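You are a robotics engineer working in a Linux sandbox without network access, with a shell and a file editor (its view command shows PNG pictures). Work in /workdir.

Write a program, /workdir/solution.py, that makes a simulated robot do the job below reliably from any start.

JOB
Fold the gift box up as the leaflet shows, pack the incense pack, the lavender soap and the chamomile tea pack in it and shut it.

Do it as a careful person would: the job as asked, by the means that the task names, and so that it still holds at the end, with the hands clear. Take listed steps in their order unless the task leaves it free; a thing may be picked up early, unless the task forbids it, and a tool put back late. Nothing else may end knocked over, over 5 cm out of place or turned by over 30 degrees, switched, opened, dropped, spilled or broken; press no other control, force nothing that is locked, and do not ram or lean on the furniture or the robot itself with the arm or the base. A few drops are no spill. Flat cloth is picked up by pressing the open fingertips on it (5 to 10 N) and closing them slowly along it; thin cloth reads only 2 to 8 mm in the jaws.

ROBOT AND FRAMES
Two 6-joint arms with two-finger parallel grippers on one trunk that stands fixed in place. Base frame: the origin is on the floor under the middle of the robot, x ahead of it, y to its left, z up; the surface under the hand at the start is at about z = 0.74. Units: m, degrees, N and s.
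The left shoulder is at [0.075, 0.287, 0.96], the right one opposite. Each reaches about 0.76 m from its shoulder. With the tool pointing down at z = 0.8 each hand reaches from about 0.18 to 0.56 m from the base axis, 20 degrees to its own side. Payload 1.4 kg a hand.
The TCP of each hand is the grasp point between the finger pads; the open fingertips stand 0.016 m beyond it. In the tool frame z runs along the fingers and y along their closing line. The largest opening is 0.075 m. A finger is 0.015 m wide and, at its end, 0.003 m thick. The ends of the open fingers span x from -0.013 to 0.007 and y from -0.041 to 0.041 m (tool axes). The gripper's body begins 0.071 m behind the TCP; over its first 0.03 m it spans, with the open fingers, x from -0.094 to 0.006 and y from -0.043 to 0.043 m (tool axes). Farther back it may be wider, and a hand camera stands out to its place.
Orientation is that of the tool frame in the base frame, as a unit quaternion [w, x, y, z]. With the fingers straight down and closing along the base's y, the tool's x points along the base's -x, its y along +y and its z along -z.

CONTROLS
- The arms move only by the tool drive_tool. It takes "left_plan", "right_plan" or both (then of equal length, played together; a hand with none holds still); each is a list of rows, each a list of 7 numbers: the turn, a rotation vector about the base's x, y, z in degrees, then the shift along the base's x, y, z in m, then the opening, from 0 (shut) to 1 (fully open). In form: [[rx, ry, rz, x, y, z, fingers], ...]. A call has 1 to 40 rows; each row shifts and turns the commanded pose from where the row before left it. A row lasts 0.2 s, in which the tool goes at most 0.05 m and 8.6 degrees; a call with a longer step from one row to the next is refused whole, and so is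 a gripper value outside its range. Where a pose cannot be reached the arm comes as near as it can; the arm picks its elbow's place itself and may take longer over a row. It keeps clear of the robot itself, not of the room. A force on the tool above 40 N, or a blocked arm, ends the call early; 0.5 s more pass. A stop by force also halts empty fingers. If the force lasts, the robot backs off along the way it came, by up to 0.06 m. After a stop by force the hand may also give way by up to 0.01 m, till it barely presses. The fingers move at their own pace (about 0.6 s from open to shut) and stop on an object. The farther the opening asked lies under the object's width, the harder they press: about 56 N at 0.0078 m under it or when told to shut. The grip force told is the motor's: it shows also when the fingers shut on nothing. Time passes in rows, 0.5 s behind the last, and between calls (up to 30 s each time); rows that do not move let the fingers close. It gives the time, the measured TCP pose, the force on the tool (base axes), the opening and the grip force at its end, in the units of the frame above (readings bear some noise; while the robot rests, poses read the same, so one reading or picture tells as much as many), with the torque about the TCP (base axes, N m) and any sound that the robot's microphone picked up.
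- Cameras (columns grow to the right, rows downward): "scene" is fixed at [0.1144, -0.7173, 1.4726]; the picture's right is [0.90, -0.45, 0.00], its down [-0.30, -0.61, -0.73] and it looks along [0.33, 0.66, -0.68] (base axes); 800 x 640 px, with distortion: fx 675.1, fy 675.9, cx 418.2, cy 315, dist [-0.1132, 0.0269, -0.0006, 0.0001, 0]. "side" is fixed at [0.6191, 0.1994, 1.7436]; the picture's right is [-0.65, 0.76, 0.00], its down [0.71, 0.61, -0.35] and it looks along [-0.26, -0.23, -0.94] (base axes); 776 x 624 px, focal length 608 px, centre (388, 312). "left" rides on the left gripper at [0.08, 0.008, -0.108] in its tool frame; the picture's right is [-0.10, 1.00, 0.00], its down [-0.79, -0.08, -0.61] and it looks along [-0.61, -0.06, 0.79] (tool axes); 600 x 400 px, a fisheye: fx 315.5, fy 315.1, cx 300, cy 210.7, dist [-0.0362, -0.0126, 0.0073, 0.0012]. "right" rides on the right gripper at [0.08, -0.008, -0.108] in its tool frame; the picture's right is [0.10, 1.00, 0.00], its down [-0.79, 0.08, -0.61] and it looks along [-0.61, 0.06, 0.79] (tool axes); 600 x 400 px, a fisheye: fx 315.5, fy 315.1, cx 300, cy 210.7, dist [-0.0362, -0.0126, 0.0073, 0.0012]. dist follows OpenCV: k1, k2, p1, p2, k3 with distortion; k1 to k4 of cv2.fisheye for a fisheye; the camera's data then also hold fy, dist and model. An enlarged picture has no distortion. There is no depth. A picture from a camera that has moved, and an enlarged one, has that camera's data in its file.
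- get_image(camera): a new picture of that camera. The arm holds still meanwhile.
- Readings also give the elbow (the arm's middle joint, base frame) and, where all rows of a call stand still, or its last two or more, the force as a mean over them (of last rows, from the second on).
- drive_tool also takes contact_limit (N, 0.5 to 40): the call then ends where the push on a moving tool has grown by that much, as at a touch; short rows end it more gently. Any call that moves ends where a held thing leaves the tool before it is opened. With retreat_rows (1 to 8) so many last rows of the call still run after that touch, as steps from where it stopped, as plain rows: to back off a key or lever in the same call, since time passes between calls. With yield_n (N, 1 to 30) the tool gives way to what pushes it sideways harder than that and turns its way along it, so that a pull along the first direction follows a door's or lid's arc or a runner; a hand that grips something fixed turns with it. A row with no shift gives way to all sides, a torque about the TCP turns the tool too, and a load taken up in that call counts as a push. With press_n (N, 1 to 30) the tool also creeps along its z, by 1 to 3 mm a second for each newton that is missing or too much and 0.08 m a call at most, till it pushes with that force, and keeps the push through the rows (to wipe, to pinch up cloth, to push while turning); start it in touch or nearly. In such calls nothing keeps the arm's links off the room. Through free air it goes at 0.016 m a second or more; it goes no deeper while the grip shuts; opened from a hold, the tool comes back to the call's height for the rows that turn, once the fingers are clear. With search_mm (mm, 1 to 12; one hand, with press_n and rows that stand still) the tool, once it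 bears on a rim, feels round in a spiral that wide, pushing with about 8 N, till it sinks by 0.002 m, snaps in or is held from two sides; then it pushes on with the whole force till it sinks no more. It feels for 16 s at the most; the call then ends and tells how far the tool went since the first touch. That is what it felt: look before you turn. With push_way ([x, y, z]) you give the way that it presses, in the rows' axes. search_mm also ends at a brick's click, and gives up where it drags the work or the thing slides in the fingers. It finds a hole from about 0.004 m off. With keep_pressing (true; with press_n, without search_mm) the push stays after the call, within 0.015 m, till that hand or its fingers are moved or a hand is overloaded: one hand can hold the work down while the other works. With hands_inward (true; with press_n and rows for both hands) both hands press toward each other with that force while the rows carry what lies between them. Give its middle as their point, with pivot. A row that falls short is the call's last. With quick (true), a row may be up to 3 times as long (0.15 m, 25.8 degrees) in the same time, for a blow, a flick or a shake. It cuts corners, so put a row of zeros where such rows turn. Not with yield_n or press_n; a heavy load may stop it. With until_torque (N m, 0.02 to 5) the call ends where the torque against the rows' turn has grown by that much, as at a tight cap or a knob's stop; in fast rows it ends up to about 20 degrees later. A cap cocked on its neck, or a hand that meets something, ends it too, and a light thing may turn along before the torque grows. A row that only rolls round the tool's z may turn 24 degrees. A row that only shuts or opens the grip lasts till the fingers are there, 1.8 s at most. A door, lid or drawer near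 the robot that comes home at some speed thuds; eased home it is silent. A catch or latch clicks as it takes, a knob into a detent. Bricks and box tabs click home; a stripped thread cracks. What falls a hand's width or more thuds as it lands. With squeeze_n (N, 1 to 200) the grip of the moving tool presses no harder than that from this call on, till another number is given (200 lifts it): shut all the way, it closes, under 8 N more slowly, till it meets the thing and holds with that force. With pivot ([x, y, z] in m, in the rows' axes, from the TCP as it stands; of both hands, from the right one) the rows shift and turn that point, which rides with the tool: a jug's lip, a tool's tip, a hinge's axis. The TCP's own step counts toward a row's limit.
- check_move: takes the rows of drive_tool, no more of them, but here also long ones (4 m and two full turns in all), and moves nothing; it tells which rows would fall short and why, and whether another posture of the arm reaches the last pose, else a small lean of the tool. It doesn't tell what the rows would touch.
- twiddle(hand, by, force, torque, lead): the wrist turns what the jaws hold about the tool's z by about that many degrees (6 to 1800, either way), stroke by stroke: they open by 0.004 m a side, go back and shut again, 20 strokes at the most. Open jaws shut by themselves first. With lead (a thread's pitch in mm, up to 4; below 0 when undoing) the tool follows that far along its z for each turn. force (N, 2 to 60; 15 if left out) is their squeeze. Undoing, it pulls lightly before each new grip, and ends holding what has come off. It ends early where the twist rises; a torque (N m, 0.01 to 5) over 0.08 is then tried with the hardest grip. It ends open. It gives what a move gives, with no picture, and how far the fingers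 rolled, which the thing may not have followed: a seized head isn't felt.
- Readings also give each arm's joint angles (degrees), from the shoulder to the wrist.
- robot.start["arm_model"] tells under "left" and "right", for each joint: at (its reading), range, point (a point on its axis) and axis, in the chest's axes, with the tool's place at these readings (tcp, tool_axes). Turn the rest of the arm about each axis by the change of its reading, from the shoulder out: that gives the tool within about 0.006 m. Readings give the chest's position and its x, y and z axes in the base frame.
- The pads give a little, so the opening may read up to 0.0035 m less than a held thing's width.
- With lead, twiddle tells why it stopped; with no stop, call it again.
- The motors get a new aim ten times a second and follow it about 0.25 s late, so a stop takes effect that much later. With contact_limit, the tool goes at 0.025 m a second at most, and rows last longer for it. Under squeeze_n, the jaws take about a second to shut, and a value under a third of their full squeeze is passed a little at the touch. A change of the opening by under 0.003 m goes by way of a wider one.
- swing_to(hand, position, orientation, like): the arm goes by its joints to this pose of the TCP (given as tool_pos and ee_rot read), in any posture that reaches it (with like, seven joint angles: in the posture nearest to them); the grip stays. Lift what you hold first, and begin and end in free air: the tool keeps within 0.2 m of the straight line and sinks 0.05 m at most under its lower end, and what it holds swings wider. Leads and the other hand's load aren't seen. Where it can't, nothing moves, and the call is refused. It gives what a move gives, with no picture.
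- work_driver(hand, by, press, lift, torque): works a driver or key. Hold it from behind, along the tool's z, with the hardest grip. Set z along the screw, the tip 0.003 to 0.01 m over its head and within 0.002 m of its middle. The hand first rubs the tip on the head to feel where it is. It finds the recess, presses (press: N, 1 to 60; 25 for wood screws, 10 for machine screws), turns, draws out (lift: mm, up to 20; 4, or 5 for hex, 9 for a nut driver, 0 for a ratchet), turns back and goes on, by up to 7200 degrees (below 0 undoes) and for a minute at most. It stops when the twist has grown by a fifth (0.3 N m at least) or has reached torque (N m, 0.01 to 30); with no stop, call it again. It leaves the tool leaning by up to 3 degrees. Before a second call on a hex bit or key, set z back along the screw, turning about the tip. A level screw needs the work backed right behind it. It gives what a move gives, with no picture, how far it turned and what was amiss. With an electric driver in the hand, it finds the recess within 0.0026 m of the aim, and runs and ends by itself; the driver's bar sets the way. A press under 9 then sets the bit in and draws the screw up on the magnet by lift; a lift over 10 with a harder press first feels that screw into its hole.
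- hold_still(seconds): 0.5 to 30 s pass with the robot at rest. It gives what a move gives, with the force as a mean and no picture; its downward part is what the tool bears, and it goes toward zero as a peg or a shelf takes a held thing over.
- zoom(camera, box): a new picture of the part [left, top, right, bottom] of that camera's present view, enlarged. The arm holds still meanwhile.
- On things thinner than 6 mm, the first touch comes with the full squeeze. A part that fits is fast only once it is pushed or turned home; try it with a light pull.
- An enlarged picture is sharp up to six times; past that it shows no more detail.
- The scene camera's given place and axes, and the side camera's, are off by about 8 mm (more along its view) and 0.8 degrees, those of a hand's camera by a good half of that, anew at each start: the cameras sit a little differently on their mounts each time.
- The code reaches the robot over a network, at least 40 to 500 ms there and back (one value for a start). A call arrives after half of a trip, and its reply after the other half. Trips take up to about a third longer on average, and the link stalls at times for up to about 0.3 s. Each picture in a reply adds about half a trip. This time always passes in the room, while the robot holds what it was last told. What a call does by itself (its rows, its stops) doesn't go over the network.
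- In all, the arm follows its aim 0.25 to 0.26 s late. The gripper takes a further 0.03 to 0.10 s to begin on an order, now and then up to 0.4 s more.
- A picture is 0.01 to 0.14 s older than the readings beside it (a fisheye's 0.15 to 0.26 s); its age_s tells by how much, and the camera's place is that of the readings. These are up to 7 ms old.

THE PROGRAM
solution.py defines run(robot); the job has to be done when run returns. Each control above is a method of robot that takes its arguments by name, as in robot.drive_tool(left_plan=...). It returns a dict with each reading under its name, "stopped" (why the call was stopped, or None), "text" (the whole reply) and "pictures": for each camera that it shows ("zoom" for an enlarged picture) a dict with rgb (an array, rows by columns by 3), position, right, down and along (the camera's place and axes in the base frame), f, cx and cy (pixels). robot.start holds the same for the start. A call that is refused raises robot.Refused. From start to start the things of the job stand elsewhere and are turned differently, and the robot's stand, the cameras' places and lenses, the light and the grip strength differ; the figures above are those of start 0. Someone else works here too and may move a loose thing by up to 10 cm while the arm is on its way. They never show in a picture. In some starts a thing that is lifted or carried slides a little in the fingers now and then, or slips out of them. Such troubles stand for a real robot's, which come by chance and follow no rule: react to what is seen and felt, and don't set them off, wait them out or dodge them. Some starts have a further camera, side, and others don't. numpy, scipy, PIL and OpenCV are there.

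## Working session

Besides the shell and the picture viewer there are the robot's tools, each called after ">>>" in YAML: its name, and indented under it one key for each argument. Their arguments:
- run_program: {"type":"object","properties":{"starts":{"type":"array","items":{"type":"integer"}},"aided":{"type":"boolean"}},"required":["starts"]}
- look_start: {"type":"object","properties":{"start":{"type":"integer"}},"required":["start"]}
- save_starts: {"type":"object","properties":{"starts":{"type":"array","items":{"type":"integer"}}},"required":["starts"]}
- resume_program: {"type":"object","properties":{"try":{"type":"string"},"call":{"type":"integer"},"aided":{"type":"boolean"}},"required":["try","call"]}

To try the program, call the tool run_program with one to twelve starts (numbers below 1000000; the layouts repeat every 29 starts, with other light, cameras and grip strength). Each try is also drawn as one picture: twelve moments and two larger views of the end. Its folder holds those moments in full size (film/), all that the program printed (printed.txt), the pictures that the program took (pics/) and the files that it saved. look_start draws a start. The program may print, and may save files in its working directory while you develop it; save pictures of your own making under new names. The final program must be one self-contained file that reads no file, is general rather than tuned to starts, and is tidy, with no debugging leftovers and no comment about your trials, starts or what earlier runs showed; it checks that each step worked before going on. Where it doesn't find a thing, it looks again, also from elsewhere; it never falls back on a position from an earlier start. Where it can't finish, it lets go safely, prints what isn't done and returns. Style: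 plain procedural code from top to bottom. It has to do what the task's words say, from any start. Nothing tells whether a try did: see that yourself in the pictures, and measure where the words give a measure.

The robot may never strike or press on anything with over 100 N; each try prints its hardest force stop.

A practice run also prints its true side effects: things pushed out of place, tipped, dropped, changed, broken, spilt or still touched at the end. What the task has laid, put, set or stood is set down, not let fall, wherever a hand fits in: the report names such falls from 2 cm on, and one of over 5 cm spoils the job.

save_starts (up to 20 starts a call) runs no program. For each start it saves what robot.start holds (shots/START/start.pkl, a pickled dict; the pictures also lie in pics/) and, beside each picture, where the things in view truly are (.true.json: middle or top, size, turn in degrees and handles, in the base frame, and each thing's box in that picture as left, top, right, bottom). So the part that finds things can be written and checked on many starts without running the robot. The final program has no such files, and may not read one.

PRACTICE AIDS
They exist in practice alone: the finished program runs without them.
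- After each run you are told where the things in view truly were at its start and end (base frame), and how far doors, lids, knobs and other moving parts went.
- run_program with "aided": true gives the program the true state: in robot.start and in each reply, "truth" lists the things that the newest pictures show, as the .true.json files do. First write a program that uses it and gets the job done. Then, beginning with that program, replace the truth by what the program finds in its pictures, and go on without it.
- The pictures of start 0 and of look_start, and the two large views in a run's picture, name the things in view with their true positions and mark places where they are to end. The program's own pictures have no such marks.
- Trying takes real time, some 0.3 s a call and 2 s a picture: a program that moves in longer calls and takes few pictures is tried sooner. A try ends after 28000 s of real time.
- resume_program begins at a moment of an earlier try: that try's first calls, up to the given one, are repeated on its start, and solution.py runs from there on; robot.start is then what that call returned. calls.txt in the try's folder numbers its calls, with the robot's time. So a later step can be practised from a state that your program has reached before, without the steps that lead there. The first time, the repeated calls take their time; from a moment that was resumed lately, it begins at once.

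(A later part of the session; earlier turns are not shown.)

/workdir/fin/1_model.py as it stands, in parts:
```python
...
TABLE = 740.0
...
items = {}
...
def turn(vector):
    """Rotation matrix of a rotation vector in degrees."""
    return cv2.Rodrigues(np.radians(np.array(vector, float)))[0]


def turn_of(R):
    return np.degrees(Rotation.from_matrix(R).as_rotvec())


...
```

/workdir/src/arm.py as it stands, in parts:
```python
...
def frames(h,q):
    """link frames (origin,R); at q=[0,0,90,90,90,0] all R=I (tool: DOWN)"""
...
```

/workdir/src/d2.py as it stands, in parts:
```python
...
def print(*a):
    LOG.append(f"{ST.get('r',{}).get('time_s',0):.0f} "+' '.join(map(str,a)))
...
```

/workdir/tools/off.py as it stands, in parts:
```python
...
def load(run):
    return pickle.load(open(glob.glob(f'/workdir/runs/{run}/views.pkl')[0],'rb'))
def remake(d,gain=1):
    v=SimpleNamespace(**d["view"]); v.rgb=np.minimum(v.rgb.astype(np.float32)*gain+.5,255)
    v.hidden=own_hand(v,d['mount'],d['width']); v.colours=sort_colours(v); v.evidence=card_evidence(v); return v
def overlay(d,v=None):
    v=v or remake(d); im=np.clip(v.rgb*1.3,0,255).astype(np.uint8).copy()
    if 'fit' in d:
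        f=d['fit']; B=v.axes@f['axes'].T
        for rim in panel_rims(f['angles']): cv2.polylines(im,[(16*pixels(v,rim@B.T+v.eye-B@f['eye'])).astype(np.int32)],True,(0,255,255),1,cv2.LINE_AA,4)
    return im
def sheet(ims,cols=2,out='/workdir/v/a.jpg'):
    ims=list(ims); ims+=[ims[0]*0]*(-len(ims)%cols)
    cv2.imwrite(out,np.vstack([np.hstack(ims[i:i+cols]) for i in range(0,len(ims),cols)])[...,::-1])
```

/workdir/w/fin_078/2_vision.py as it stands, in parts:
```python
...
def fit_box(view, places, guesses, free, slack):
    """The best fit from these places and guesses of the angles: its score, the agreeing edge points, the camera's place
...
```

```bash
cd /workdir; cat tools/off.py; sed -n 1,60p tools/col.py
```

```text
run 043: pusher on sides too soft (30 mm lag at 6 N; reached 124; near side missed) -> use pinch-rotate for big creases. Ear push with holder OK (128->74). Drag converges slowly (slips 40%, lag 15 mm). tools/refit.py 043 "[-3]". tools/opt2.py = search helpers using steps.py.
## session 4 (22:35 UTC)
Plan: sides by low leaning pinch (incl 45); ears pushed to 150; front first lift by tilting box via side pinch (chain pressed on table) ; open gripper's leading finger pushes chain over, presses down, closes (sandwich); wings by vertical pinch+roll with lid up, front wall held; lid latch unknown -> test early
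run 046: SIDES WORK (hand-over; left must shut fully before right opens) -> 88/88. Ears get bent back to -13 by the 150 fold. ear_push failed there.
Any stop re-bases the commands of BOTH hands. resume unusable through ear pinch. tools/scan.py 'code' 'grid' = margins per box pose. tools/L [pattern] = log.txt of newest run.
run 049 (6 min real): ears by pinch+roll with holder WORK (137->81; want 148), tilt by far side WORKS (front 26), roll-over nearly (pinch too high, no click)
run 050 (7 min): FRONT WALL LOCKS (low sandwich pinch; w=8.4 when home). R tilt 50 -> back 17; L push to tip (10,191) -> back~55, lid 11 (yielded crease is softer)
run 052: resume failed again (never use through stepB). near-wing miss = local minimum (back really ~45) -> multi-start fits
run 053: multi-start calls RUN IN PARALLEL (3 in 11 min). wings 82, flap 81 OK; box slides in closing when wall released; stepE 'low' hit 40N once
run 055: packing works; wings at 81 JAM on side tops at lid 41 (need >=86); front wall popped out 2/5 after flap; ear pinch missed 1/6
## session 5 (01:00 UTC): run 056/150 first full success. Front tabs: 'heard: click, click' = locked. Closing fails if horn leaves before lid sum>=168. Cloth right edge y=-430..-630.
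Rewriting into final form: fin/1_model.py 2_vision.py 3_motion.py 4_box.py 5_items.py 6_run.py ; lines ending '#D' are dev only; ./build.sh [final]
fin/*.py written (untested) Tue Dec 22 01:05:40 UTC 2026
tools/dry2.py START [skip|retry] = dry run of fin/
tools/V RUN idx.. = overlay of logged views
tools/ed.py: sub(file, old, new, ...) ('a…b' = span)
## session 6 (02:20 UTC..): added crease silhouettes to edge fit (counts x3), ANYWHERE wide look, per-hand bias calibrate(), wide drag spots, stroke_inner_wall, shove, carry_in with put-back, ROOM checks. MOVE="{'inc':(x,y,yaw)}" env for dry2.
run 059 (aided): 4,7,8,13 OK; 2 (box moved by other to 284,19 -> can't follow path), 6 (soap near plate), 10 (ear) failed
session 7 (04:00): deeper first ear try, by_edge toggle, lookouts 185/-115
065 was an unaided diagnostic that crashed (KeyError) - always use aided for diagnostics
run 068 (aided): 2,6,14-19 all OK (way_in planner, packing yaw 12)
run 069 (aided): 32-34,36-42 OK; 29 (blank fits), 30 (tea not seen) FAILED on colours
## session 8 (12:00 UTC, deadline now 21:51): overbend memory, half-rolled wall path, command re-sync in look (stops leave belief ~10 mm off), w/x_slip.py
075: front-wall retry (guide_inner_wall) 10/10 after two forced aborts
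076: nominal aided 12/12. then lower(): 3 stalls; 6 attempts
077: far soap put-down stalls were real contact (+10 mm reading); leeway 16 aside
078: FINAL unaided 20-28,300,303,307: 11/12 (28 failed: near side look 'not as thought' x6). backup w/fin_078
079 (aided, sides only): 28 passed this time; 21 soap near stand -> 'arm cannot follow its path' (see logs)
080: fixes A (wider look) + B (off_stand) made in fin/; full aided run
081: 10/12; fail 57 (calibration check x6), 28 (back wall never >30, lid); 86 many mishaps; 21/79 still 'cannot follow path' for soap
# offline helpers: load model+vision, make views from saved pictures
import pickle,json,glob,time,sys
import os; FIN=os.environ.get('FIN','/workdir/fin'); exec(open(FIN+'/1_model.py').read()); exec(open(FIN+'/2_vision.py').read())
link.note=lambda *a:None
np.set_printoptions(precision=1,suppress=True,linewidth=200)
def mkview(cam,p,R,mount,width,cast=None):
    rgb=cv2.GaussianBlur(cam['rgb'].astype(np.float32),(0,0),.7)
    c=colour_cast(rgb) if cast is None else cast
    v=SimpleNamespace(rgb=(rgb*np.exp([-c[0],0,-c[1]])).astype(np.float32),dist=cam['dist'],focal=np.array([cam['f'],cam['fy']]),centre=np.array([cam['cx'],cam['cy']]),eye=p+R@mount[0],axes=R@mount[1],tool=p)
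    v.hidden=own_hand(v,mount,width); v.colours=sort_colours(v); v.evidence=card_evidence(v); return v
def startview(st,h):
    cam=st['pictures'][h]; w,x,y,z=st[h+'_ee_rot']; R=Rotation.from_quat([x,y,z,w]).as_matrix(); p=np.array(st[h+'_tool_pos'])*1000
    A=Rotation.from_matrix(np.array([cam['right'],cam['down'],cam['along']]).T).as_matrix()
    return mkview(cam,p,R,(R.T@(np.array(cam['position'])*1000-p),R.T@A),75)
def load(run):
    return pickle.load(open(glob.glob(f'/workdir/runs/{run}/views.pkl')[0],'rb'))
def remake(d,gain=1):
    v=SimpleNamespace(**d["view"]); v.rgb=np.minimum(v.rgb.astype(np.float32)*gain+.5,255)
    v.hidden=own_hand(v,d['mount'],d['width']); v.colours=sort_colours(v); v.evidence=card_evidence(v); return v
def overlay(d,v=None):
    v=v or remake(d); im=np.clip(v.rgb*1.3,0,255).astype(np.uint8).copy()
    if 'fit' in d:
        f=d['fit']; B=v.axes@f['axes'].T
        for rim in panel_rims(f['angles']): cv2.polylines(im,[(16*pixels(v,rim@B.T+v.eye-B@f['eye'])).astype(np.int32)],True,(0,255,255),1,cv2.LINE_AA,4)
    return im
def sheet(ims,cols=2,out='/workdir/v/a.jpg'):
    ims=list(ims); ims+=[ims[0]*0]*(-len(ims)%cols)
    cv2.imwrite(out,np.vstack([np.hstack(ims[i:i+cols]) for i in range(0,len(ims),cols)])[...,::-1])
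import numpy as np,sys
sys.path.insert(0,'/workdir/tools')
from geo import *
class Part:
    def __init__(s,P,name,step=.012):
        H=ConvexHull(P); eq=np.unique(H.equations.round(5),axis=0); s.eq=eq; s.name=name; s.V=P[H.vertices]
        E=set()
        for i,t in enumerate(H.simplices):
            for k in range(3):
                if np.abs(H.equations[i]-H.equations[H.neighbors[i,k]]).max()>1e-4: E.add(tuple(sorted((t[(k+1)%3],t[(k+2)%3]))))
        pts=[s.V]
        for a,b in E:
            n=int(np.linalg.norm(P[a]-P[b])/step)
            if n: pts.append(P[a]+np.arange(1,n+1)[:,None]/(n+1)*(P[b]-P[a]))
        s.P=np.vstack(pts); s.c=s.V.mean(0); s.r=np.linalg.norm(s.V-s.c,axis=1).max()
LN=['','up','fore','wr','roll','hand','f+','f-']
PARTS=[[Part(P,f'{LN[i]}{j}') for j,P in enumerate(L)] for i,L in enumerate(LINK+[finger(1,0),finger(-1,0)])]
def placed(h,q,w,first=1):
    F=frames(h,q); p,R=F[-1]; F=F+[(p+R[:,1]*w/2,R),(p-R[:,1]*w/2,R)]
    return [(a,p,R) for (p,R),L in list(zip(F,PARTS))[first:] for a in L]
def pd(A,B):
    def one(A,B):
        a,p,R=A;b,q,S=B
        P=(a.P@R.T+p-q)@S
        return (P@b.eq[:,:3].T+b.eq[:,3]).max(1).min()
    return min(one(A,B),one(B,A))
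def dist(LA,LB,cap=.06):
    best=(cap,'','')
    ca=np.array([p+R@a.c for a,p,R in LA]);cb=np.array([p+R@a.c for a,p,R in LB])
    lb=np.linalg.norm(ca[:,None]-cb[None],axis=2)-np.array([a.r for a,_,_ in LA])[:,None]-np.array([a.r for a,_,_ in LB])[None]
    for k in np.argsort(lb.ravel()):
        a,b=divmod(k,len(LB))
        if lb[a,b]>best[0]: break
        d=pd(LA[a],LB[b])
        if d<best[0]: best=(d,LA[a][0].name,LB[b][0].name)
    return best
PLATE=[(Part(box([-150,155],[-400,400],[740,875]),'plate',.03),np.zeros(3),np.eye(3))]
```

```bash
cd /workdir; for f in runs/0[6-8]*/log.txt; do awk -v f=$f '/== raise the back wall/{p=1} /== fold the near wing 0/{p=0;q=1} p&&/look#.* l /{match($0,/back[^ ]* lid[^ ]*/); a=a" "substr($0,RSTART,RLENGTH)} q&&/look#/{match($0,/back[^ ]* lid[^ ]*/); print substr(f,6,13),a,"|",substr($0,RSTART,RLENGTH); exit}' $f; done | awk '{printf "%s   ", $0; if(NR%2==0) print ""}'
```

```text
063_start1/lo  back16(18) lid-0(1) | back48(18) lid15(17)   063_start10/l  back16(16) lid-0(5) | back47(16) lid17(17)   
063_start12/l  back16(17) lid0(4) | back46(17) lid17(17)   063_start14/l  back15(16) lid1(8) | back41(16) lid17(16)   
063_start2/lo  back15(17) lid0(2) | back48(17) lid16(17)   063_start3/lo  back16(15) lid-2(7) | back45(15) lid16(17)   
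063_start6/lo  back15(13) lid-1(10) | back47(13) lid17(16)   063_start9/lo  back16(17) lid0(0) | back48(17) lid17(16)   
068_start14/l  back17(16) lid-1(7) | back41(16) lid17(16)   068_start15/l  back13(15) lid1(8) | back47(15) lid16(16)   
068_start16/l  back16(17) lid0(2) | back43(17) lid15(17)   068_start17/l  back18(16) lid-1(5) | back45(16) lid18(16)   
068_start18/l  back17(18) lid-0(2) | back44(18) lid18(16)   068_start19/l  back16(16) lid-1(3) | back40(16) lid17(16)   
068_start2/lo  back16(18) lid0(0) | back43(18) lid15(17)   068_start6/lo  back14(15) lid1(8) | back41(15) lid17(16)   
069_start32/l  back16(16) lid-0(7) | back41(16) lid17(16)   069_start33/l  back17(16) lid-1(4) | back46(16) lid17(16)   
069_start34/l  back17(18) lid-0(1) | back42(18) lid17(17)   069_start36/l  back16(16) lid-1(4) | back45(16) lid16(17)   
069_start37/l  back19(16) lid-2(4) | back46(16) lid16(17)   069_start38/l  back14(16) lid1(2) | back43(16) lid16(16)   
069_start39/l  back18(17) lid-1(3) | back44(17) lid16(17)   069_start40/l  back15(15) lid-1(9) | back43(15) lid15(15)   
069_start41/l  back17(15) lid-2(7) | back43(15) lid16(16)   069_start42/l  back15(15) lid-0(8) | back42(15) lid15(16)   
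071_start121/  back16(17) lid-1(2) | back42(17) lid17(17)   071_start29/l  back16(15) lid-1(4) | back46(15) lid16(17)   
071_start30/l  back17(17) lid-1(2) | back44(17) lid16(16)   071_start31/l  back13(18) lid2(1) | back45(18) lid14(17)   
071_start35/l  back14(15) lid1(9) | back45(15) lid14(16)   071_start43/l  back15(15) lid-0(10) | back40(15) lid17(16)   
071_start45/l  back15(17) lid0(2) | back49(17) lid16(17)   071_start48/l  back16(17) lid-0(2) | back43(17) lid15(16)   
071_start66/l  back17(17) lid1(2) | back49(17) lid15(16)   071_start71/l  back15(16) lid-0(8) | back42(16) lid16(16)   
071_start74/l  back16(18) lid0(0) | back43(18) lid16(17)   072_start58/l  back-1(-0) lid0(0) back15(16) lid-0(4) | back45(16) lid17(16)   
072_start59/l  back16(18) lid0(1) | back48(18) lid15(17)   072_start61/l  back14(14) lid-0(8) | back41(14) lid17(16)   
072_start62/l  back18(17) lid-2(2) |    072_start68/l  back17(16) lid-1(5) | back47(16) lid17(17)   
072_start69/l  back31(12) lid-13(-1) | back49(12) lid17(12)   072_start70/l  back10(12) lid1(-1) back16(17) lid0(5) | back47(17) lid15(16)   
073_start62/l  back17(17) lid-1(2) | back41(90) lid17(16)   073_start63/l  back17(16) lid-1(3) | back43(16) lid16(17)   
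073_start65/l  back18(15) lid-2(6) | back45(15) lid16(17)   073_start66/l  back17(17) lid0(2) | back47(17) lid17(17)   
073_start69/l  back17(16) lid-1(7) | back44(16) lid18(17)   073_start70/l  back16(16) lid-0(6) | back45(16) lid16(17)   
073_start75/l  back19(16) lid-3(5) | back46(16) lid18(15)   074_start90/l  back16(15) lid-2(9) | back43(15) lid18(16)   
074_start93/l  back13(15) lid1(10) | back43(15) lid15(16)   074_start96/l  back16(18) lid0(0) | back42(18) lid17(16)   
074_start97/l  back16(16) lid-0(5) | back47(16) lid17(17)   074_start99/l  back15(16) lid1(6) | back49(16) lid16(17)   
076_start146/  back15(17) lid1(2) | back44(17) lid16(17)   076_start149/  back17(17) lid-1(1) | back42(17) lid17(16)   
076_start151/  back15(15) lid-0(9) | back41(15) lid17(16)   076_start152/  back16(16) lid-0(6) | back45(16) lid16(17)   
076_start153/  back18(16) lid-2(3) | back49(16) lid16(17)   076_start154/  back16(17) lid0(0) | back47(17) lid16(17)   
076_start155/  back18(17) lid-1(4) | back47(17) lid17(17)   076_start156/  back16(14) lid-1(10) | back49(14) lid15(17)   
076_start157/  back17(15) lid-2(8) | back45(15) lid16(17)   076_start158/  back17(15) lid-1(8) | back41(15) lid17(15)   
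076_start159/  back16(17) lid-0(6) | back43(17) lid16(16)   076_start162/  back16(15) lid-0(6) | back45(15) lid19(16)   
081_start108/  back16(16) lid-1(3) | back42(16) lid17(17)   081_start115/  back19(15) lid-2(8) | back43(15) lid17(17)   
081_start21/l  back14(15) lid-0(4) | back41(15) lid17(17)   081_start28/l  back15(2) lid-0(27) | back51(2) lid17(62)   
081_start49/l  back15(15) lid-0(7) | back46(15) lid18(16)   081_start53/l  back12(13) lid0(13) | back42(13) lid16(16)   
081_start55/l  back16(16) lid-0(5) | back48(16) lid16(17)   081_start78/l  back14(14) lid-0(9) | back40(14) lid17(15)   
081_start79/l  back14(15) lid0(4) | back42(15) lid17(17)   081_start84/l  back14(17) lid2(3) | back43(17) lid16(17)   
081_start86/l  back16(15) lid0(8) | back48(15) lid17(17)   
```

```bash
cd /workdir; sed -n '/seat\|raise the back wall 0/,/near wing 0/p' runs/081_start28/log.txt | cut -c1-170 | tail -14; ls runs/081_start28/film; grep -n "" runs/081_start28/calls.txt | awk '$0 ~ / (68[0-9]|69[0-9]|70[0-9])\./' | cut -c1-200 | head -20; head -3 runs/081_start28/calls.txt | cut -c1-200
```

```text
672 seat r w0.1 tip 1,-77,50 e 2,0,15 F -1,0,7 | top81 inner98
676 == raise the back wall 0
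682 look#53 r n181 b0.01 d 2,0,1 t 0,0,0 lag 1,1,4 est 414,-97,18 true 414,-97,18
689 jaws r w8.7 tip -1,-78,17 e -1,0,1 F 0,0,0 | 
712 look#54 l n164 b0.00 d 6,-1,-2 t 3,1,5 lag -2,1,-1 back15(2) lid-0(27) est 388,-118,7 true 391,-118,7
737 == fold the near wing 0
00_0s.png
01_55s.png
02_96s.png
03_155s.png
04_250s.png
05_398s.png
06_556s.png
07_772s.png
08_959s.png
09_1187s.png
10_1388s.png
11_1673s.png
379:379 681.2 s drive_tool
380:380 682.4 s hold_still
381:381 682.6 s get_image
382:382 684.6 s drive_tool
383:383 686.3 s drive_tool
384:384 688.8 s drive_tool
385:385 690.9 s drive_tool
386:386 692.0 s drive_tool
387:387 696.3 s drive_tool
388:388 703.0 s hold_still
389:389 707.3 s drive_tool
1 2.9 s drive_tool
2 4.0 s hold_still
3 4.2 s get_image
```

```bash
cd /workdir; cat > /tmp/o2.py <<'EOF'
exec(open('/workdir/tools/off.py').read())
ims=[]
for run,i in (('081_start28',54),('081_start53',None),('081_start79',None)):
    L=load(run)
    if i is None: i=[k for k,d in enumerate(L) if d.get('free')=={'back':5,'lid':3}][0]
    d=L[i]; v=remake(d); ims.append(overlay(d,v)); best=None
    for g in ({'back':17,'lid':0},{'back':13,'lid':12},{'back':8,'lid':20},{'back':2,'lid':27}):
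        f=fit_box(v,[(d['origin'],d['axes'])],[{**d['angles'],**g}],{'back':5,'lid':3},(12,4))
        print(run,g,f.count,round(f.score),round(f.angles['back']),round(f.angles['lid']),'true',round(d['true']['back']),round(d['true']['lid']))
    ims.append(overlay({'fit':vars(f)},v))
sheet(ims,2)
EOF
python3 /tmp/o2.py
```

```text
081_start28 {'back': 17, 'lid': 0} 161 331 15 -1 true 2 27
081_start28 {'back': 13, 'lid': 12} 159 328 8 7 true 2 27
081_start28 {'back': 8, 'lid': 20} 145 314 1 15 true 2 27
081_start28 {'back': 2, 'lid': 27} 124 291 -4 25 true 2 27
081_start53 {'back': 17, 'lid': 0} 201 362 13 -1 true 13 13
081_start53 {'back': 13, 'lid': 12} 187 348 7 8 true 13 13
081_start53 {'back': 8, 'lid': 20} 164 323 0 17 true 13 13
081_start53 {'back': 2, 'lid': 27} 154 312 -5 24 true 13 13
081_start79 {'back': 17, 'lid': 0} 174 333 14 0 true 15 4
081_start79 {'back': 13, 'lid': 12} 163 322 8 8 true 15 4
081_start79 {'back': 8, 'lid': 20} 147 305 2 17 true 15 4
081_start79 {'back': 2, 'lid': 27} 130 286 -4 25 true 15 4
```

View /workdir/v/a.jpg

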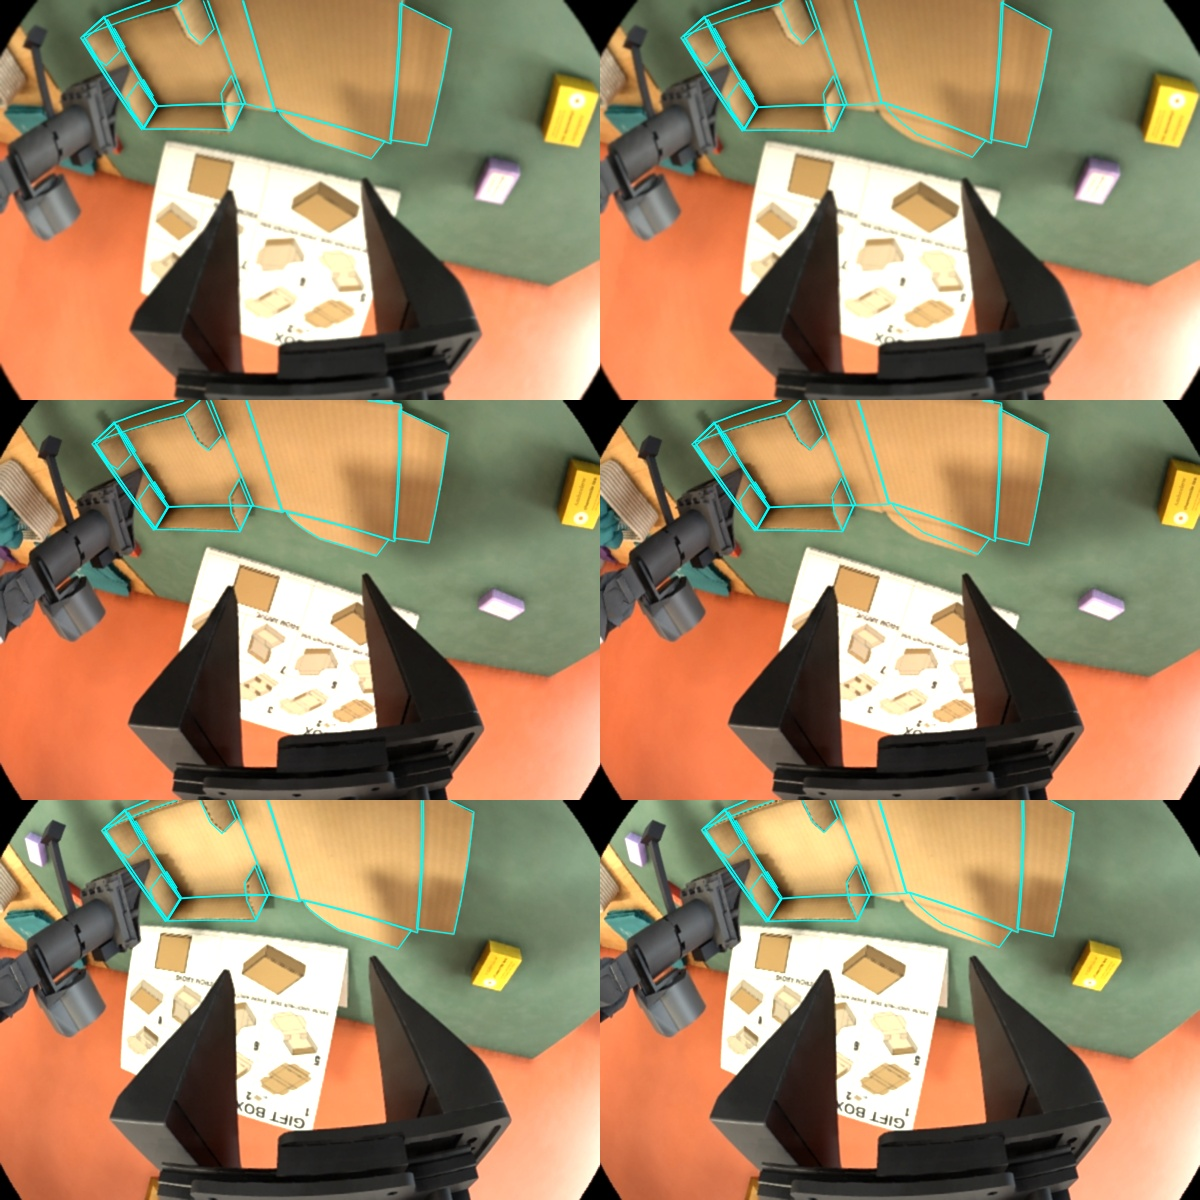

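```bash
cd /workdir; cat src/arm.py; python3 - <<'EOF'
import pickle,numpy as np
np.set_printoptions(precision=4,suppress=True)
d=pickle.load(open('shots/28/start.pkl','rb'))
for h in ('left','right'):
    m=d['arm_model'][h]
    print(h,{k:v for k,v in m.items() if k!='joints'} if isinstance(m,dict) else m)
    if isinstance(m,dict) and 'joints' in m:
        for j in m['joints']: print('  ',j)
print(d['chest position'],d['chest axes'])
L=pickle.load(open('runs/081_start28/views.pkl','rb')); print(L[6]['pose'],L[6]['q'])
EOF
```

```text
import numpy as np
from scipy.spatial.transform import Rotation as Rot
def Rz(a): c,s=np.cos(a),np.sin(a); return np.array([[c,-s,0],[s,c,0],[0,0,1.]])
def Ry(a): c,s=np.cos(a),np.sin(a); return np.array([[c,0,s],[0,1.,0],[-s,0,c]])
def Rx(a): c,s=np.cos(a),np.sin(a); return np.array([[1.,0,0],[0,c,-s],[0,s,c]])
SG={'left':1,'right':-1}
LO=np.array([-148,-88,2,-88,2,-118.]);HI=np.array([173,118,175,88,178,118.])
DOWN=np.diag([-1.,1,-1])
def frames(h,q):
    """link frames (origin,R); at q=[0,0,90,90,90,0] all R=I (tool: DOWN)"""
    s=SG[h]; a=np.radians(np.array(q)-[0,0,90,90,90,0])
    R1=Rz(-s*a[0]); p1=np.array([.06,.3*s,.96])
    R2=R1@Ry(a[1]); p2=p1+R1@[.02,0,0]
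    R3=R2@Ry(a[2]); p3=p2+R2@[0,0,.264]
    R4=R3@Ry(a[3]); p4=p3+R3@[.245,0,.06]
    R5=R4@Rx(s*a[4]); p5=p4+R4@[0,0,-.074]
    R6=R5@Rz(s*a[5]); p6=p5+R6@[-.044,0,-.1663]
    return [(p1,R1),(p2,R2),(p3,R3),(p4,R4),(p5,R5),(p6,R6@DOWN)]
def aik(h,p,R):
    s=SG[h]; w=p-R@np.array([.044,0,.1663])
    d=w-[.06,.3*s,.96]; a0=np.arctan2(d[1],d[0]); R1=Rz(a0)
    z=R1.T@R[:,2]
    pit=np.arctan2(-z[0],-z[2]); a4=np.arcsin(np.clip(z[1],-1,1))
    e=R1.T@d-[.02,0,0]-Ry(pit)@[0,0,-.074]
    l1,l2=.264,np.hypot(.245,.06); r=np.hypot(e[0],e[2])
    c=(r*r-l1*l1-l2*l2)/(2*l1*l2); out=max(0,r-(l1+l2))
    b=np.arccos(np.clip(c,-1,1))
    a1=np.arctan2(e[0],e[2])-np.arctan2(l2*np.sin(b),l1+l2*np.cos(b))
    a2=b-np.arctan2(.245,.06)
    a3=pit-a1-a2
    M=(R1@Ry(pit)@Rx(a4)).T@R@DOWN
    a5=np.arctan2(M[1,0],M[0,0])
    q=np.degrees([-s*a0,a1,a2,a3,s*a4,s*a5])+[0,0,90,90,90,0]
    marg=min((q-LO).min(),(HI-q).min(),np.degrees(b)-12)
    return q,marg-out*1000
left {'at': [31.55, 16.6, 0.0, 93.28, 70.77, 89.87, 31.46], 'range': [[-148.0, 173.0], [-88.0, 118.0], [0.0, 0.0], [2.0, 175.0], [-88.0, 88.0], [2.0, 178.0], [-118.0, 118.0]], 'point': [[0.06, 0.3, -0.0409], [0.077, 0.2895, 0.0], [0.077, 0.2895, 0.0], [0.1413, 0.25, 0.253], [0.3551, 0.1188, 0.2261], [0.388, 0.0986, 0.1516], [0.354, 0.1194, 0.1168]], 'axis': [[0.0, 0.0, -1.0], [0.5232, 0.8522, 0.0], [0.0, 0.0, 0.0], [0.5232, 0.8522, 0.0], [0.5232, 0.8522, 0.0], [0.8521, -0.5232, -0.0114], [0.011, -0.004, 0.9999]], 'slides': [False, False, False, False, False, False, False], 'tcp': [0.3085, 0.12, -0.0137], 'tool_axes': [[-0.9999, 0.0015, 0.011], [0.0015, 1.0, 0.004], [-0.011, 0.004, -0.9999]]}
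right {'at': [30.08, 14.42, 0.0, 94.73, 70.77, 89.82, 30.18], 'range': [[-148.0, 173.0], [-88.0, 118.0], [0.0, 0.0], [2.0, 175.0], [-88.0, 88.0], [2.0, 178.0], [-118.0, 118.0]], 'point': [[0.06, -0.3, -0.0409], [0.0773, -0.29, 0.0], [0.0773, -0.29, 0.0], [0.1342, -0.257, 0.2557], [0.3515, -0.1312, 0.232], [0.3858, -0.1113, 0.1581], [0.3516, -0.131, 0.1227]], 'axis': [[0.0, 0.0, 1.0], [-0.5012, 0.8653, 0.0], [0.0, 0.0, 0.0], [-0.5012, 0.8653, 0.0], [-0.5012, 0.8653, 0.0], [-0.8653, -0.5012, -0.0016], [-0.0002, 0.0035, -1.0]], 'slides': [False, False, False, False, False, False, False], 'tcp': [0.3076, -0.1304, -0.0083], 'tool_axes': [[-1.0, 0.0018, 0.0002], [0.0018, 1.0, 0.0035], [-0.0002, 0.0035, -1.0]]}
[-0.0001, 0.0001, 0.96] [[1.0, 0.0, 0.0], [0.0, 1.0, 0.0], [0.0, 0.0, 1.0]]
(array([ 346., -130.,  741.]), 3.0) [48.3, 43.3, 0.0, 73.3, 55.2, 90.6, 18.6]
```

```bash
cd /workdir; cat > w/kin1.py <<'EOF'
exec(open('/workdir/tools/off.py').read())
sys.path.insert(0,'/workdir/src'); from arm import frames,aik,SG
def data(run):
    out={'left':[],'right':[]}
    for i,d in enumerate(load(run)):
        if 'fit' in d and d['mirror']>0 and d['pose'] and d['fit']['count']>=60 and i>4:
            f=d['fit']; B=turn(d['pose'][1]*Z); o=np.r_[d['pose'][0][:2],TABLE]
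            R=f['axes']@d['mount'][1].T; p=f['eye']-R@d['mount'][0]
            q=np.array(d['q'])[[0,1,3,4,5,6]]
            out[d['h']].append(dict(i=i,q=q,p=o+B@p,R=B@R,rp=np.array(d['read'][0]),rR=np.array(d['read'][1]),n=f['count'],pb=p,Rb=R,free=d['free'],angles=f['angles']))
    return out
def torques(h,q):
    F=frames(h,q); P=[p for p,_ in F]; ax=F[1][1][:,1]
    coms=[((P[1]+P[2])/2,1.5),((P[2]+P[3])/2,1.0),((P[3]+P[4])/2,.5),((P[4]+P[5])/2,.9)]
    return np.array([sum(np.cross(c-P[j],[0,0,-9.8*m])@ax for c,m in coms[j-1:]) for j in (1,2,3)])
def pred(h,v,x,sag):
    dq=x[:6].copy()
    if sag: dq[1:4]+=x[6:9]*torques(h,v['q'])
    p0,R0=frames(h,v['q'])[-1]; p,R=frames(h,v['q']+dq)[-1]
    return v['rp']+1000*(p-p0),R@R0.T@v['rR']
def res(h,V,x,sag): return np.array([np.r_[v['p']-(P:=pred(h,v,x,sag))[0],turn_of(v['R']@P[1].T)] for v in V])
if __name__=='__main__':
  for run in sys.argv[1:]:
    for h,V in data(run).items():
        if len(V)<6: continue
        s=f'{run} {h[0]} n{len(V)} raw {np.sqrt((res(h,V,np.zeros(9),0)**2).mean(0))}'
        for sag in (0,1):
            x=least_squares(lambda x:np.r_[(res(h,V,x,sag)/[2,2,1.5,.7,.7,.7]).ravel(),x/5],np.zeros(9),loss='soft_l1').x
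            s+=f'\n     dq {x[:6]} {np.round(x[6:]*10,1) if sag else ""} med {np.median(abs(res(h,V,x,sag)),0)} max {abs(res(h,V,x,sag)).max(0)}'
        print(s)
EOF
python3 w/kin1.py 081_start28 081_start86 081_start79 081_start53 081_start49
```

```text
081_start28 l n33 raw [10.8 20.  12.   8.9  4.7  1. ]
     dq [-1.2  5.8 -6.1  7.6  2.9 -2.8]  med [ 4.1 15.1  4.4  0.9  0.8  0.4] max [11.6 50.8 17.9  6.6  4.   1.9]
     dq [-0.9  9.2 -8.9  9.3  3.1 -2.5] [ -3.4   3.2 -22.4] med [ 2.6 12.3  2.5  1.   0.9  0.3] max [12.5 48.5 10.5  5.9  4.4  1.7]
081_start28 r n46 raw [3.8 3.5 1.8 1.7 1.4 0.8]
     dq [ 0.7  0.1 -0.2 -0.2  1.3 -0.2]  med [1.3 1.8 1.3 0.4 0.3 0.3] max [12.8  7.4  5.   3.1  5.   1. ]
     dq [ 0.7  0.1 -0.2 -0.2  1.3 -0.2] [-0.   0.1 -8.6] med [1.1 1.8 1.3 0.5 0.3 0.3] max [12.6  7.3  5.   3.1  5.1  1. ]
081_start86 l n36 raw [10.9 17.5 10.9  7.7  5.   1. ]
     dq [-1.3  5.8 -6.9  8.8  3.  -2.4]  med [1.9 4.9 4.5 0.4 0.6 0.4] max [18.8 22.1 14.7  2.9  4.6  3.2]
     dq [-1.3  8.7 -8.   9.   2.9 -2.3] [-3.   0.8  7.4] med [1.4 3.4 1.5 0.5 0.3 0.4] max [19.6 21.2 13.2  3.   4.1  3.2]
081_start86 r n48 raw [1.8 4.5 2.1 1.  1.1 1.3]
     dq [ 0.5 -0.4  0.2 -0.3  0.9 -0.8]  med [0.8 0.9 0.9 0.3 0.2 0.3] max [ 5.6 23.4  6.7  1.5  1.3  1.6]
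     dq [ 0.5 -1.1  0.8 -0.5  0.9 -0.8] [ 0.7 -1.1  6.6] med [0.8 0.8 0.6 0.2 0.1 0.3] max [ 6.1 23.4  6.5  1.5  1.2  1.6]
081_start79 l n20 raw [2.3 3.1 1.3 0.8 2.1 1.2]
     dq [ 0.8 -0.9  1.4 -1.6  2.1  1.4]  med [1.3 1.5 1.5 0.2 0.4 0.2] max [ 5.  10.7  4.3  0.8  1.1  1.3]
     dq [ 0.7 -1.9  1.2 -1.8  2.1  1.4] [0.8 1.2 3.9] med [1.  1.3 0.8 0.2 0.2 0.2] max [ 4.8 10.5  4.1  1.   1.1  1.3]
081_start79 r n36 raw [2.7 9.3 2.5 1.8 4.4 2. ]
     dq [ 1.4 -2.8  3.4 -4.9  0.2 -0.7]  med [1.6 2.9 2.7 0.3 0.4 0.2] max [10.4 13.6  6.6  1.9  1.5  0.8]
     dq [ 1.3 -5.   4.1 -5.1  0.1 -0.8] [ 2.5 -0.5 -7.2] med [1.1 4.4 0.7 0.3 0.4 0.2] max [ 7.5 15.9  2.8  2.3  2.3  0.9]
081_start53 l n23 raw [3.  4.5 3.3 1.5 0.5 1. ]
     dq [-0.3  0.8 -0.7  1.1  0.7 -1.4]  med [1.1 1.8 1.3 0.2 0.2 0.3] max [2.3 5.1 3.9 1.  0.6 0.8]
     dq [-0.3  1.1 -1.4  1.1  0.8 -1.4] [-0.2  1.   4.5] med [1.  1.9 1.1 0.2 0.2 0.3] max [2.4 4.2 3.6 0.8 0.6 0.8]
081_start53 r n28 raw [5.4 8.2 4.3 4.1 2.8 4.2]
     dq [ 0.2  3.  -3.8  4.4  1.9 -4.4]  med [2.8 2.9 2.1 0.4 0.4 0.4] max [10.4 10.2  7.8  2.   1.6  0.8]
     dq [ 0.1  5.4 -4.9  4.8  1.8 -4.6] [-2.5  1.   2.2] med [1.1 3.2 0.7 0.4 0.3 0.3] max [ 9.2 11.9  7.   1.6  1.9  0.9]
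081_start49 l n25 raw [ 5.2 11.8  7.   2.8  2.7  1.3]
     dq [-1.4  2.1 -2.   3.4 -0.4 -2.6]  med [2.  1.1 0.9 0.2 0.5 0.5] max [10.3 21.9  5.7  3.9  3.4  0.9]
     dq [-1.4  2.8 -3.2  3.4 -0.4 -2.5] [-0.8  2.2  4. ] med [1.6 1.5 0.7 0.2 0.5 0.5] max [ 9.9 21.8  4.4  3.9  3.5  0.9]
081_start49 r n28 raw [2.3 2.3 1.2 1.1 0.9 2.6]
     dq [-0.1  0.9 -1.1  1.2 -0.  -2.6]  med [1.1 1.6 0.5 0.3 0.4 0.4] max [3.4 4.1 2.5 1.2 0.7 0.9]
     dq [-0.1  1.5 -1.3  1.3 -0.1 -2.7] [-0.6 -0.   9.6] med [1.1 1.8 0.4 0.3 0.3 0.4] max [2.5 3.4 1.8 1.3 0.9 0.8]
```

```bash
cd /workdir
f=runs/081_start86/log.txt; grep -B7 '!!' $f | grep -v "item#\|wider" | cut -c1-150; grep -B12 '!!' runs/081_start115/log.txt | cut -c1-150
```

```text
375 jaws r w33.1 tip -115,-140,2 e -2,0,3 F -1,-1,6 | 
383 look#41 l n65 b0.01 d 24,28,-3 t 1,1,5 lag 4,-1,3 side+84(90) side-48(49) est 400,-86,0 true 399,-87,0
388 >> left (row 1: the arm would meet the robot's body; short by 0.009 m and 2.0 degrees)
389 >> left (row 1: the arm would meet the robot's body; short by 0.026 m and 6.0 degrees)
390 >> left (row 1: the arm would meet the robot's body; short by 0.028 m and 6.0 degrees)
391 >> left (row 1: the arm would meet the robot's body; short by 0.027 m and 6.0 degrees)
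392 !! the arm cannot follow its path
--
683 jaws r w1.8 tip -98,110,28 e 1,2,-1 F 1,0,1 | side-90
705 dwell r w1.8 tip -71,54,28 e 5,2,-1 F 2,0,-1 | side-88 rear-149
709 jaws r w24.1 tip -60,84,31 e 2,2,2 F -1,0,0 | rear-86
717 bear -1 r w0.1 tip 2,-149,5 e 2,1,8 F -3,0,6 | front0
717 bear -1 r w0.1 tip 2,-149,5 e 2,1,8 F -3,0,6 | 
725 look#62 l n80 b0.00 d -20,-14,2 t -3,0,-2 lag -1,2,3 side+84(89) side-84(87) rear+-20(-22) est 367,-118,6 true 401,-89,11
725 STOP stopped in row 5 (left hand): the force on the tool passed its limit at 40 
728 !! the arm met something
--
900 bear -16 l w0.0 tip 9,2,22 e 10,-21,39 F -1,5,11 | front23
900 bear -16 l w0.0 tip 9,2,22 e 10,-21,39 F -1,5,11 | 
902 look#75 r n128 b0.02 d -10,0,-2 t 1,1,1 lag 0,-1,0 est 386,-111,10 true 403,-134,10
917 STOP stopped in row 5 (right hand): the force on the tool passed its limit at 40
921 low r w30.4 tip 11,-80,10 e 11,-4,16 F 0,-3,10 | side-85 ear-88 front42 top38 inner6 ear+89 side+89
929 jaws r w2.6 tip 13,-64,25 e 12,13,22 F -3,0,13 | front86 top4 inner-6
931 jaws r w70.0 tip 5,-72,6 e 5,6,3 F 0,0,3 | front43 top21 inner1
931 !! the inner wall did not come down
--
1014   s1 l w0.0 tip 139,228,8 e 16,-2,16 F 1,0,7 | front32
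1014   s1 r w0.3 tip 93,-170,3 e 21,-6,11 F 3,-2,1 | 
1016   s2 122,230,0 l w0.0 tip 136,227,10 e 26,-4,17 F 3,1,6 | 
1016   s2 71,-164,0 r w0.3 tip 77,-168,3 e 23,-9,11 F 2,-3,1 | 
1022 look#86 r n156 b0.13 d 0,-12,0 t 0,0,1 lag -1,-1,-3 est 381,-105,11 true 383,-94,10
1028 look#87 r n229 b0.02 d -3,13,-1 t -1,-1,-1 lag 2,1,1 front41(40) top24(20) est 381,-94,10 true 383,-94,10
1032 STOP stopped in row 7 (left hand): the force on the tool passed its limit at 40 
1034 !! the arm met something
--
1286 jaws l w2.1 tip 118,183,124 e 1,2,-1 F 3,0,1 | lid14
1309 dwell l w2.0 tip 55,173,131 e -4,1,-3 F 1,2,4 | lid34 flap-17 wing+155
1314 jaws l w24.3 tip 87,158,142 e -2,1,-2 F -1,1,-1 | lid16 flap-6 wing+90
1315 == fold the flap 0
1322 look#103 l n55 b0.01 d -5,9,-1 t 1,1,3 lag 1,1,-5 back30(15) lid16(16) flap0(-6) est 372,-115,0 true 376,-117,0
1330 jaws l w0.0 tip 1,244,150 e 1,1,0 F 0,0,0 | lid12
1330 !! the fingers missed the panel flap
--
1374 look#109 r n140 b0.04 d 0,0,1 t -1,0,0 lag -1,-3,1 est 372,-119,1 true 375,-117,-1
1380 jaws r w9.0 tip 0,-77,16 e 0,1,0 F -2,0,1 | back21
1387 look#110 l n147 b0.01 d -7,2,-1 t 1,3,7 lag -1,1,-1 back22(21) lid12(12) est 372,-115,0 true 375,-118,-1
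1395 look#111 l n150 b0.01 d -2,-1,-2 t 2,2,7 lag -2,3,-1 back27(21) lid7(12) est 388,-118,7 true 390,-117,6
1428 look#112 l n56 b0.04 d -7,13,-2 t 2,1,6 lag 1,1,0 back46(21) lid16(18) flap-1(-5) est 388,-118,7 true 390,-118,6
1435 jaws l w2.0 tip 0,195,190 e 0,-2,2 F -1,0,0 | lid17 flap-3
1441 !! the panel flap slid out of the fingers
739 jaws r w12.5 tip 1,-79,5 e 1,0,2 F -1,1,0 | top70 inner106
742 jaws r w8.6 tip -3,-80,12 e -2,-2,-3 F 0,-1,-1 | inner110
744 jaws r w8.6 tip -3,-80,12 e -2,-2,-3 F 0,1,0 | 
748 stroke r w8.6 tip 0,-80,4 e 0,-1,22 F -3,0,11 | 
749 jaws r w8.6 tip 0,-80,4 e 0,-1,22 F -4,0,11 | 
752 jaws r w13.1 tip 0,-80,5 e 0,-2,23 F -1,1,1 | inner105
760 wider 63 68
760 look#52 r n63 b0.02 d 3,5,-2 t 0,0,0 lag -1,0,-1 est 397,-81,18 true 404,-97,17
766 seat r w0.0 tip 0,-75,51 e 1,0,18 F -1,0,9 | 
770 wider 60 66
770 look#53 r n60 b0.03 d 0,0,0 t 0,0,0 lag -1,0,-2 est 406,-97,17 true 404,-97,17
777 seat r w0.0 tip 0,-76,50 e 1,0,27 F -2,-2,12 | 
779 !! the tabs did not click home
```

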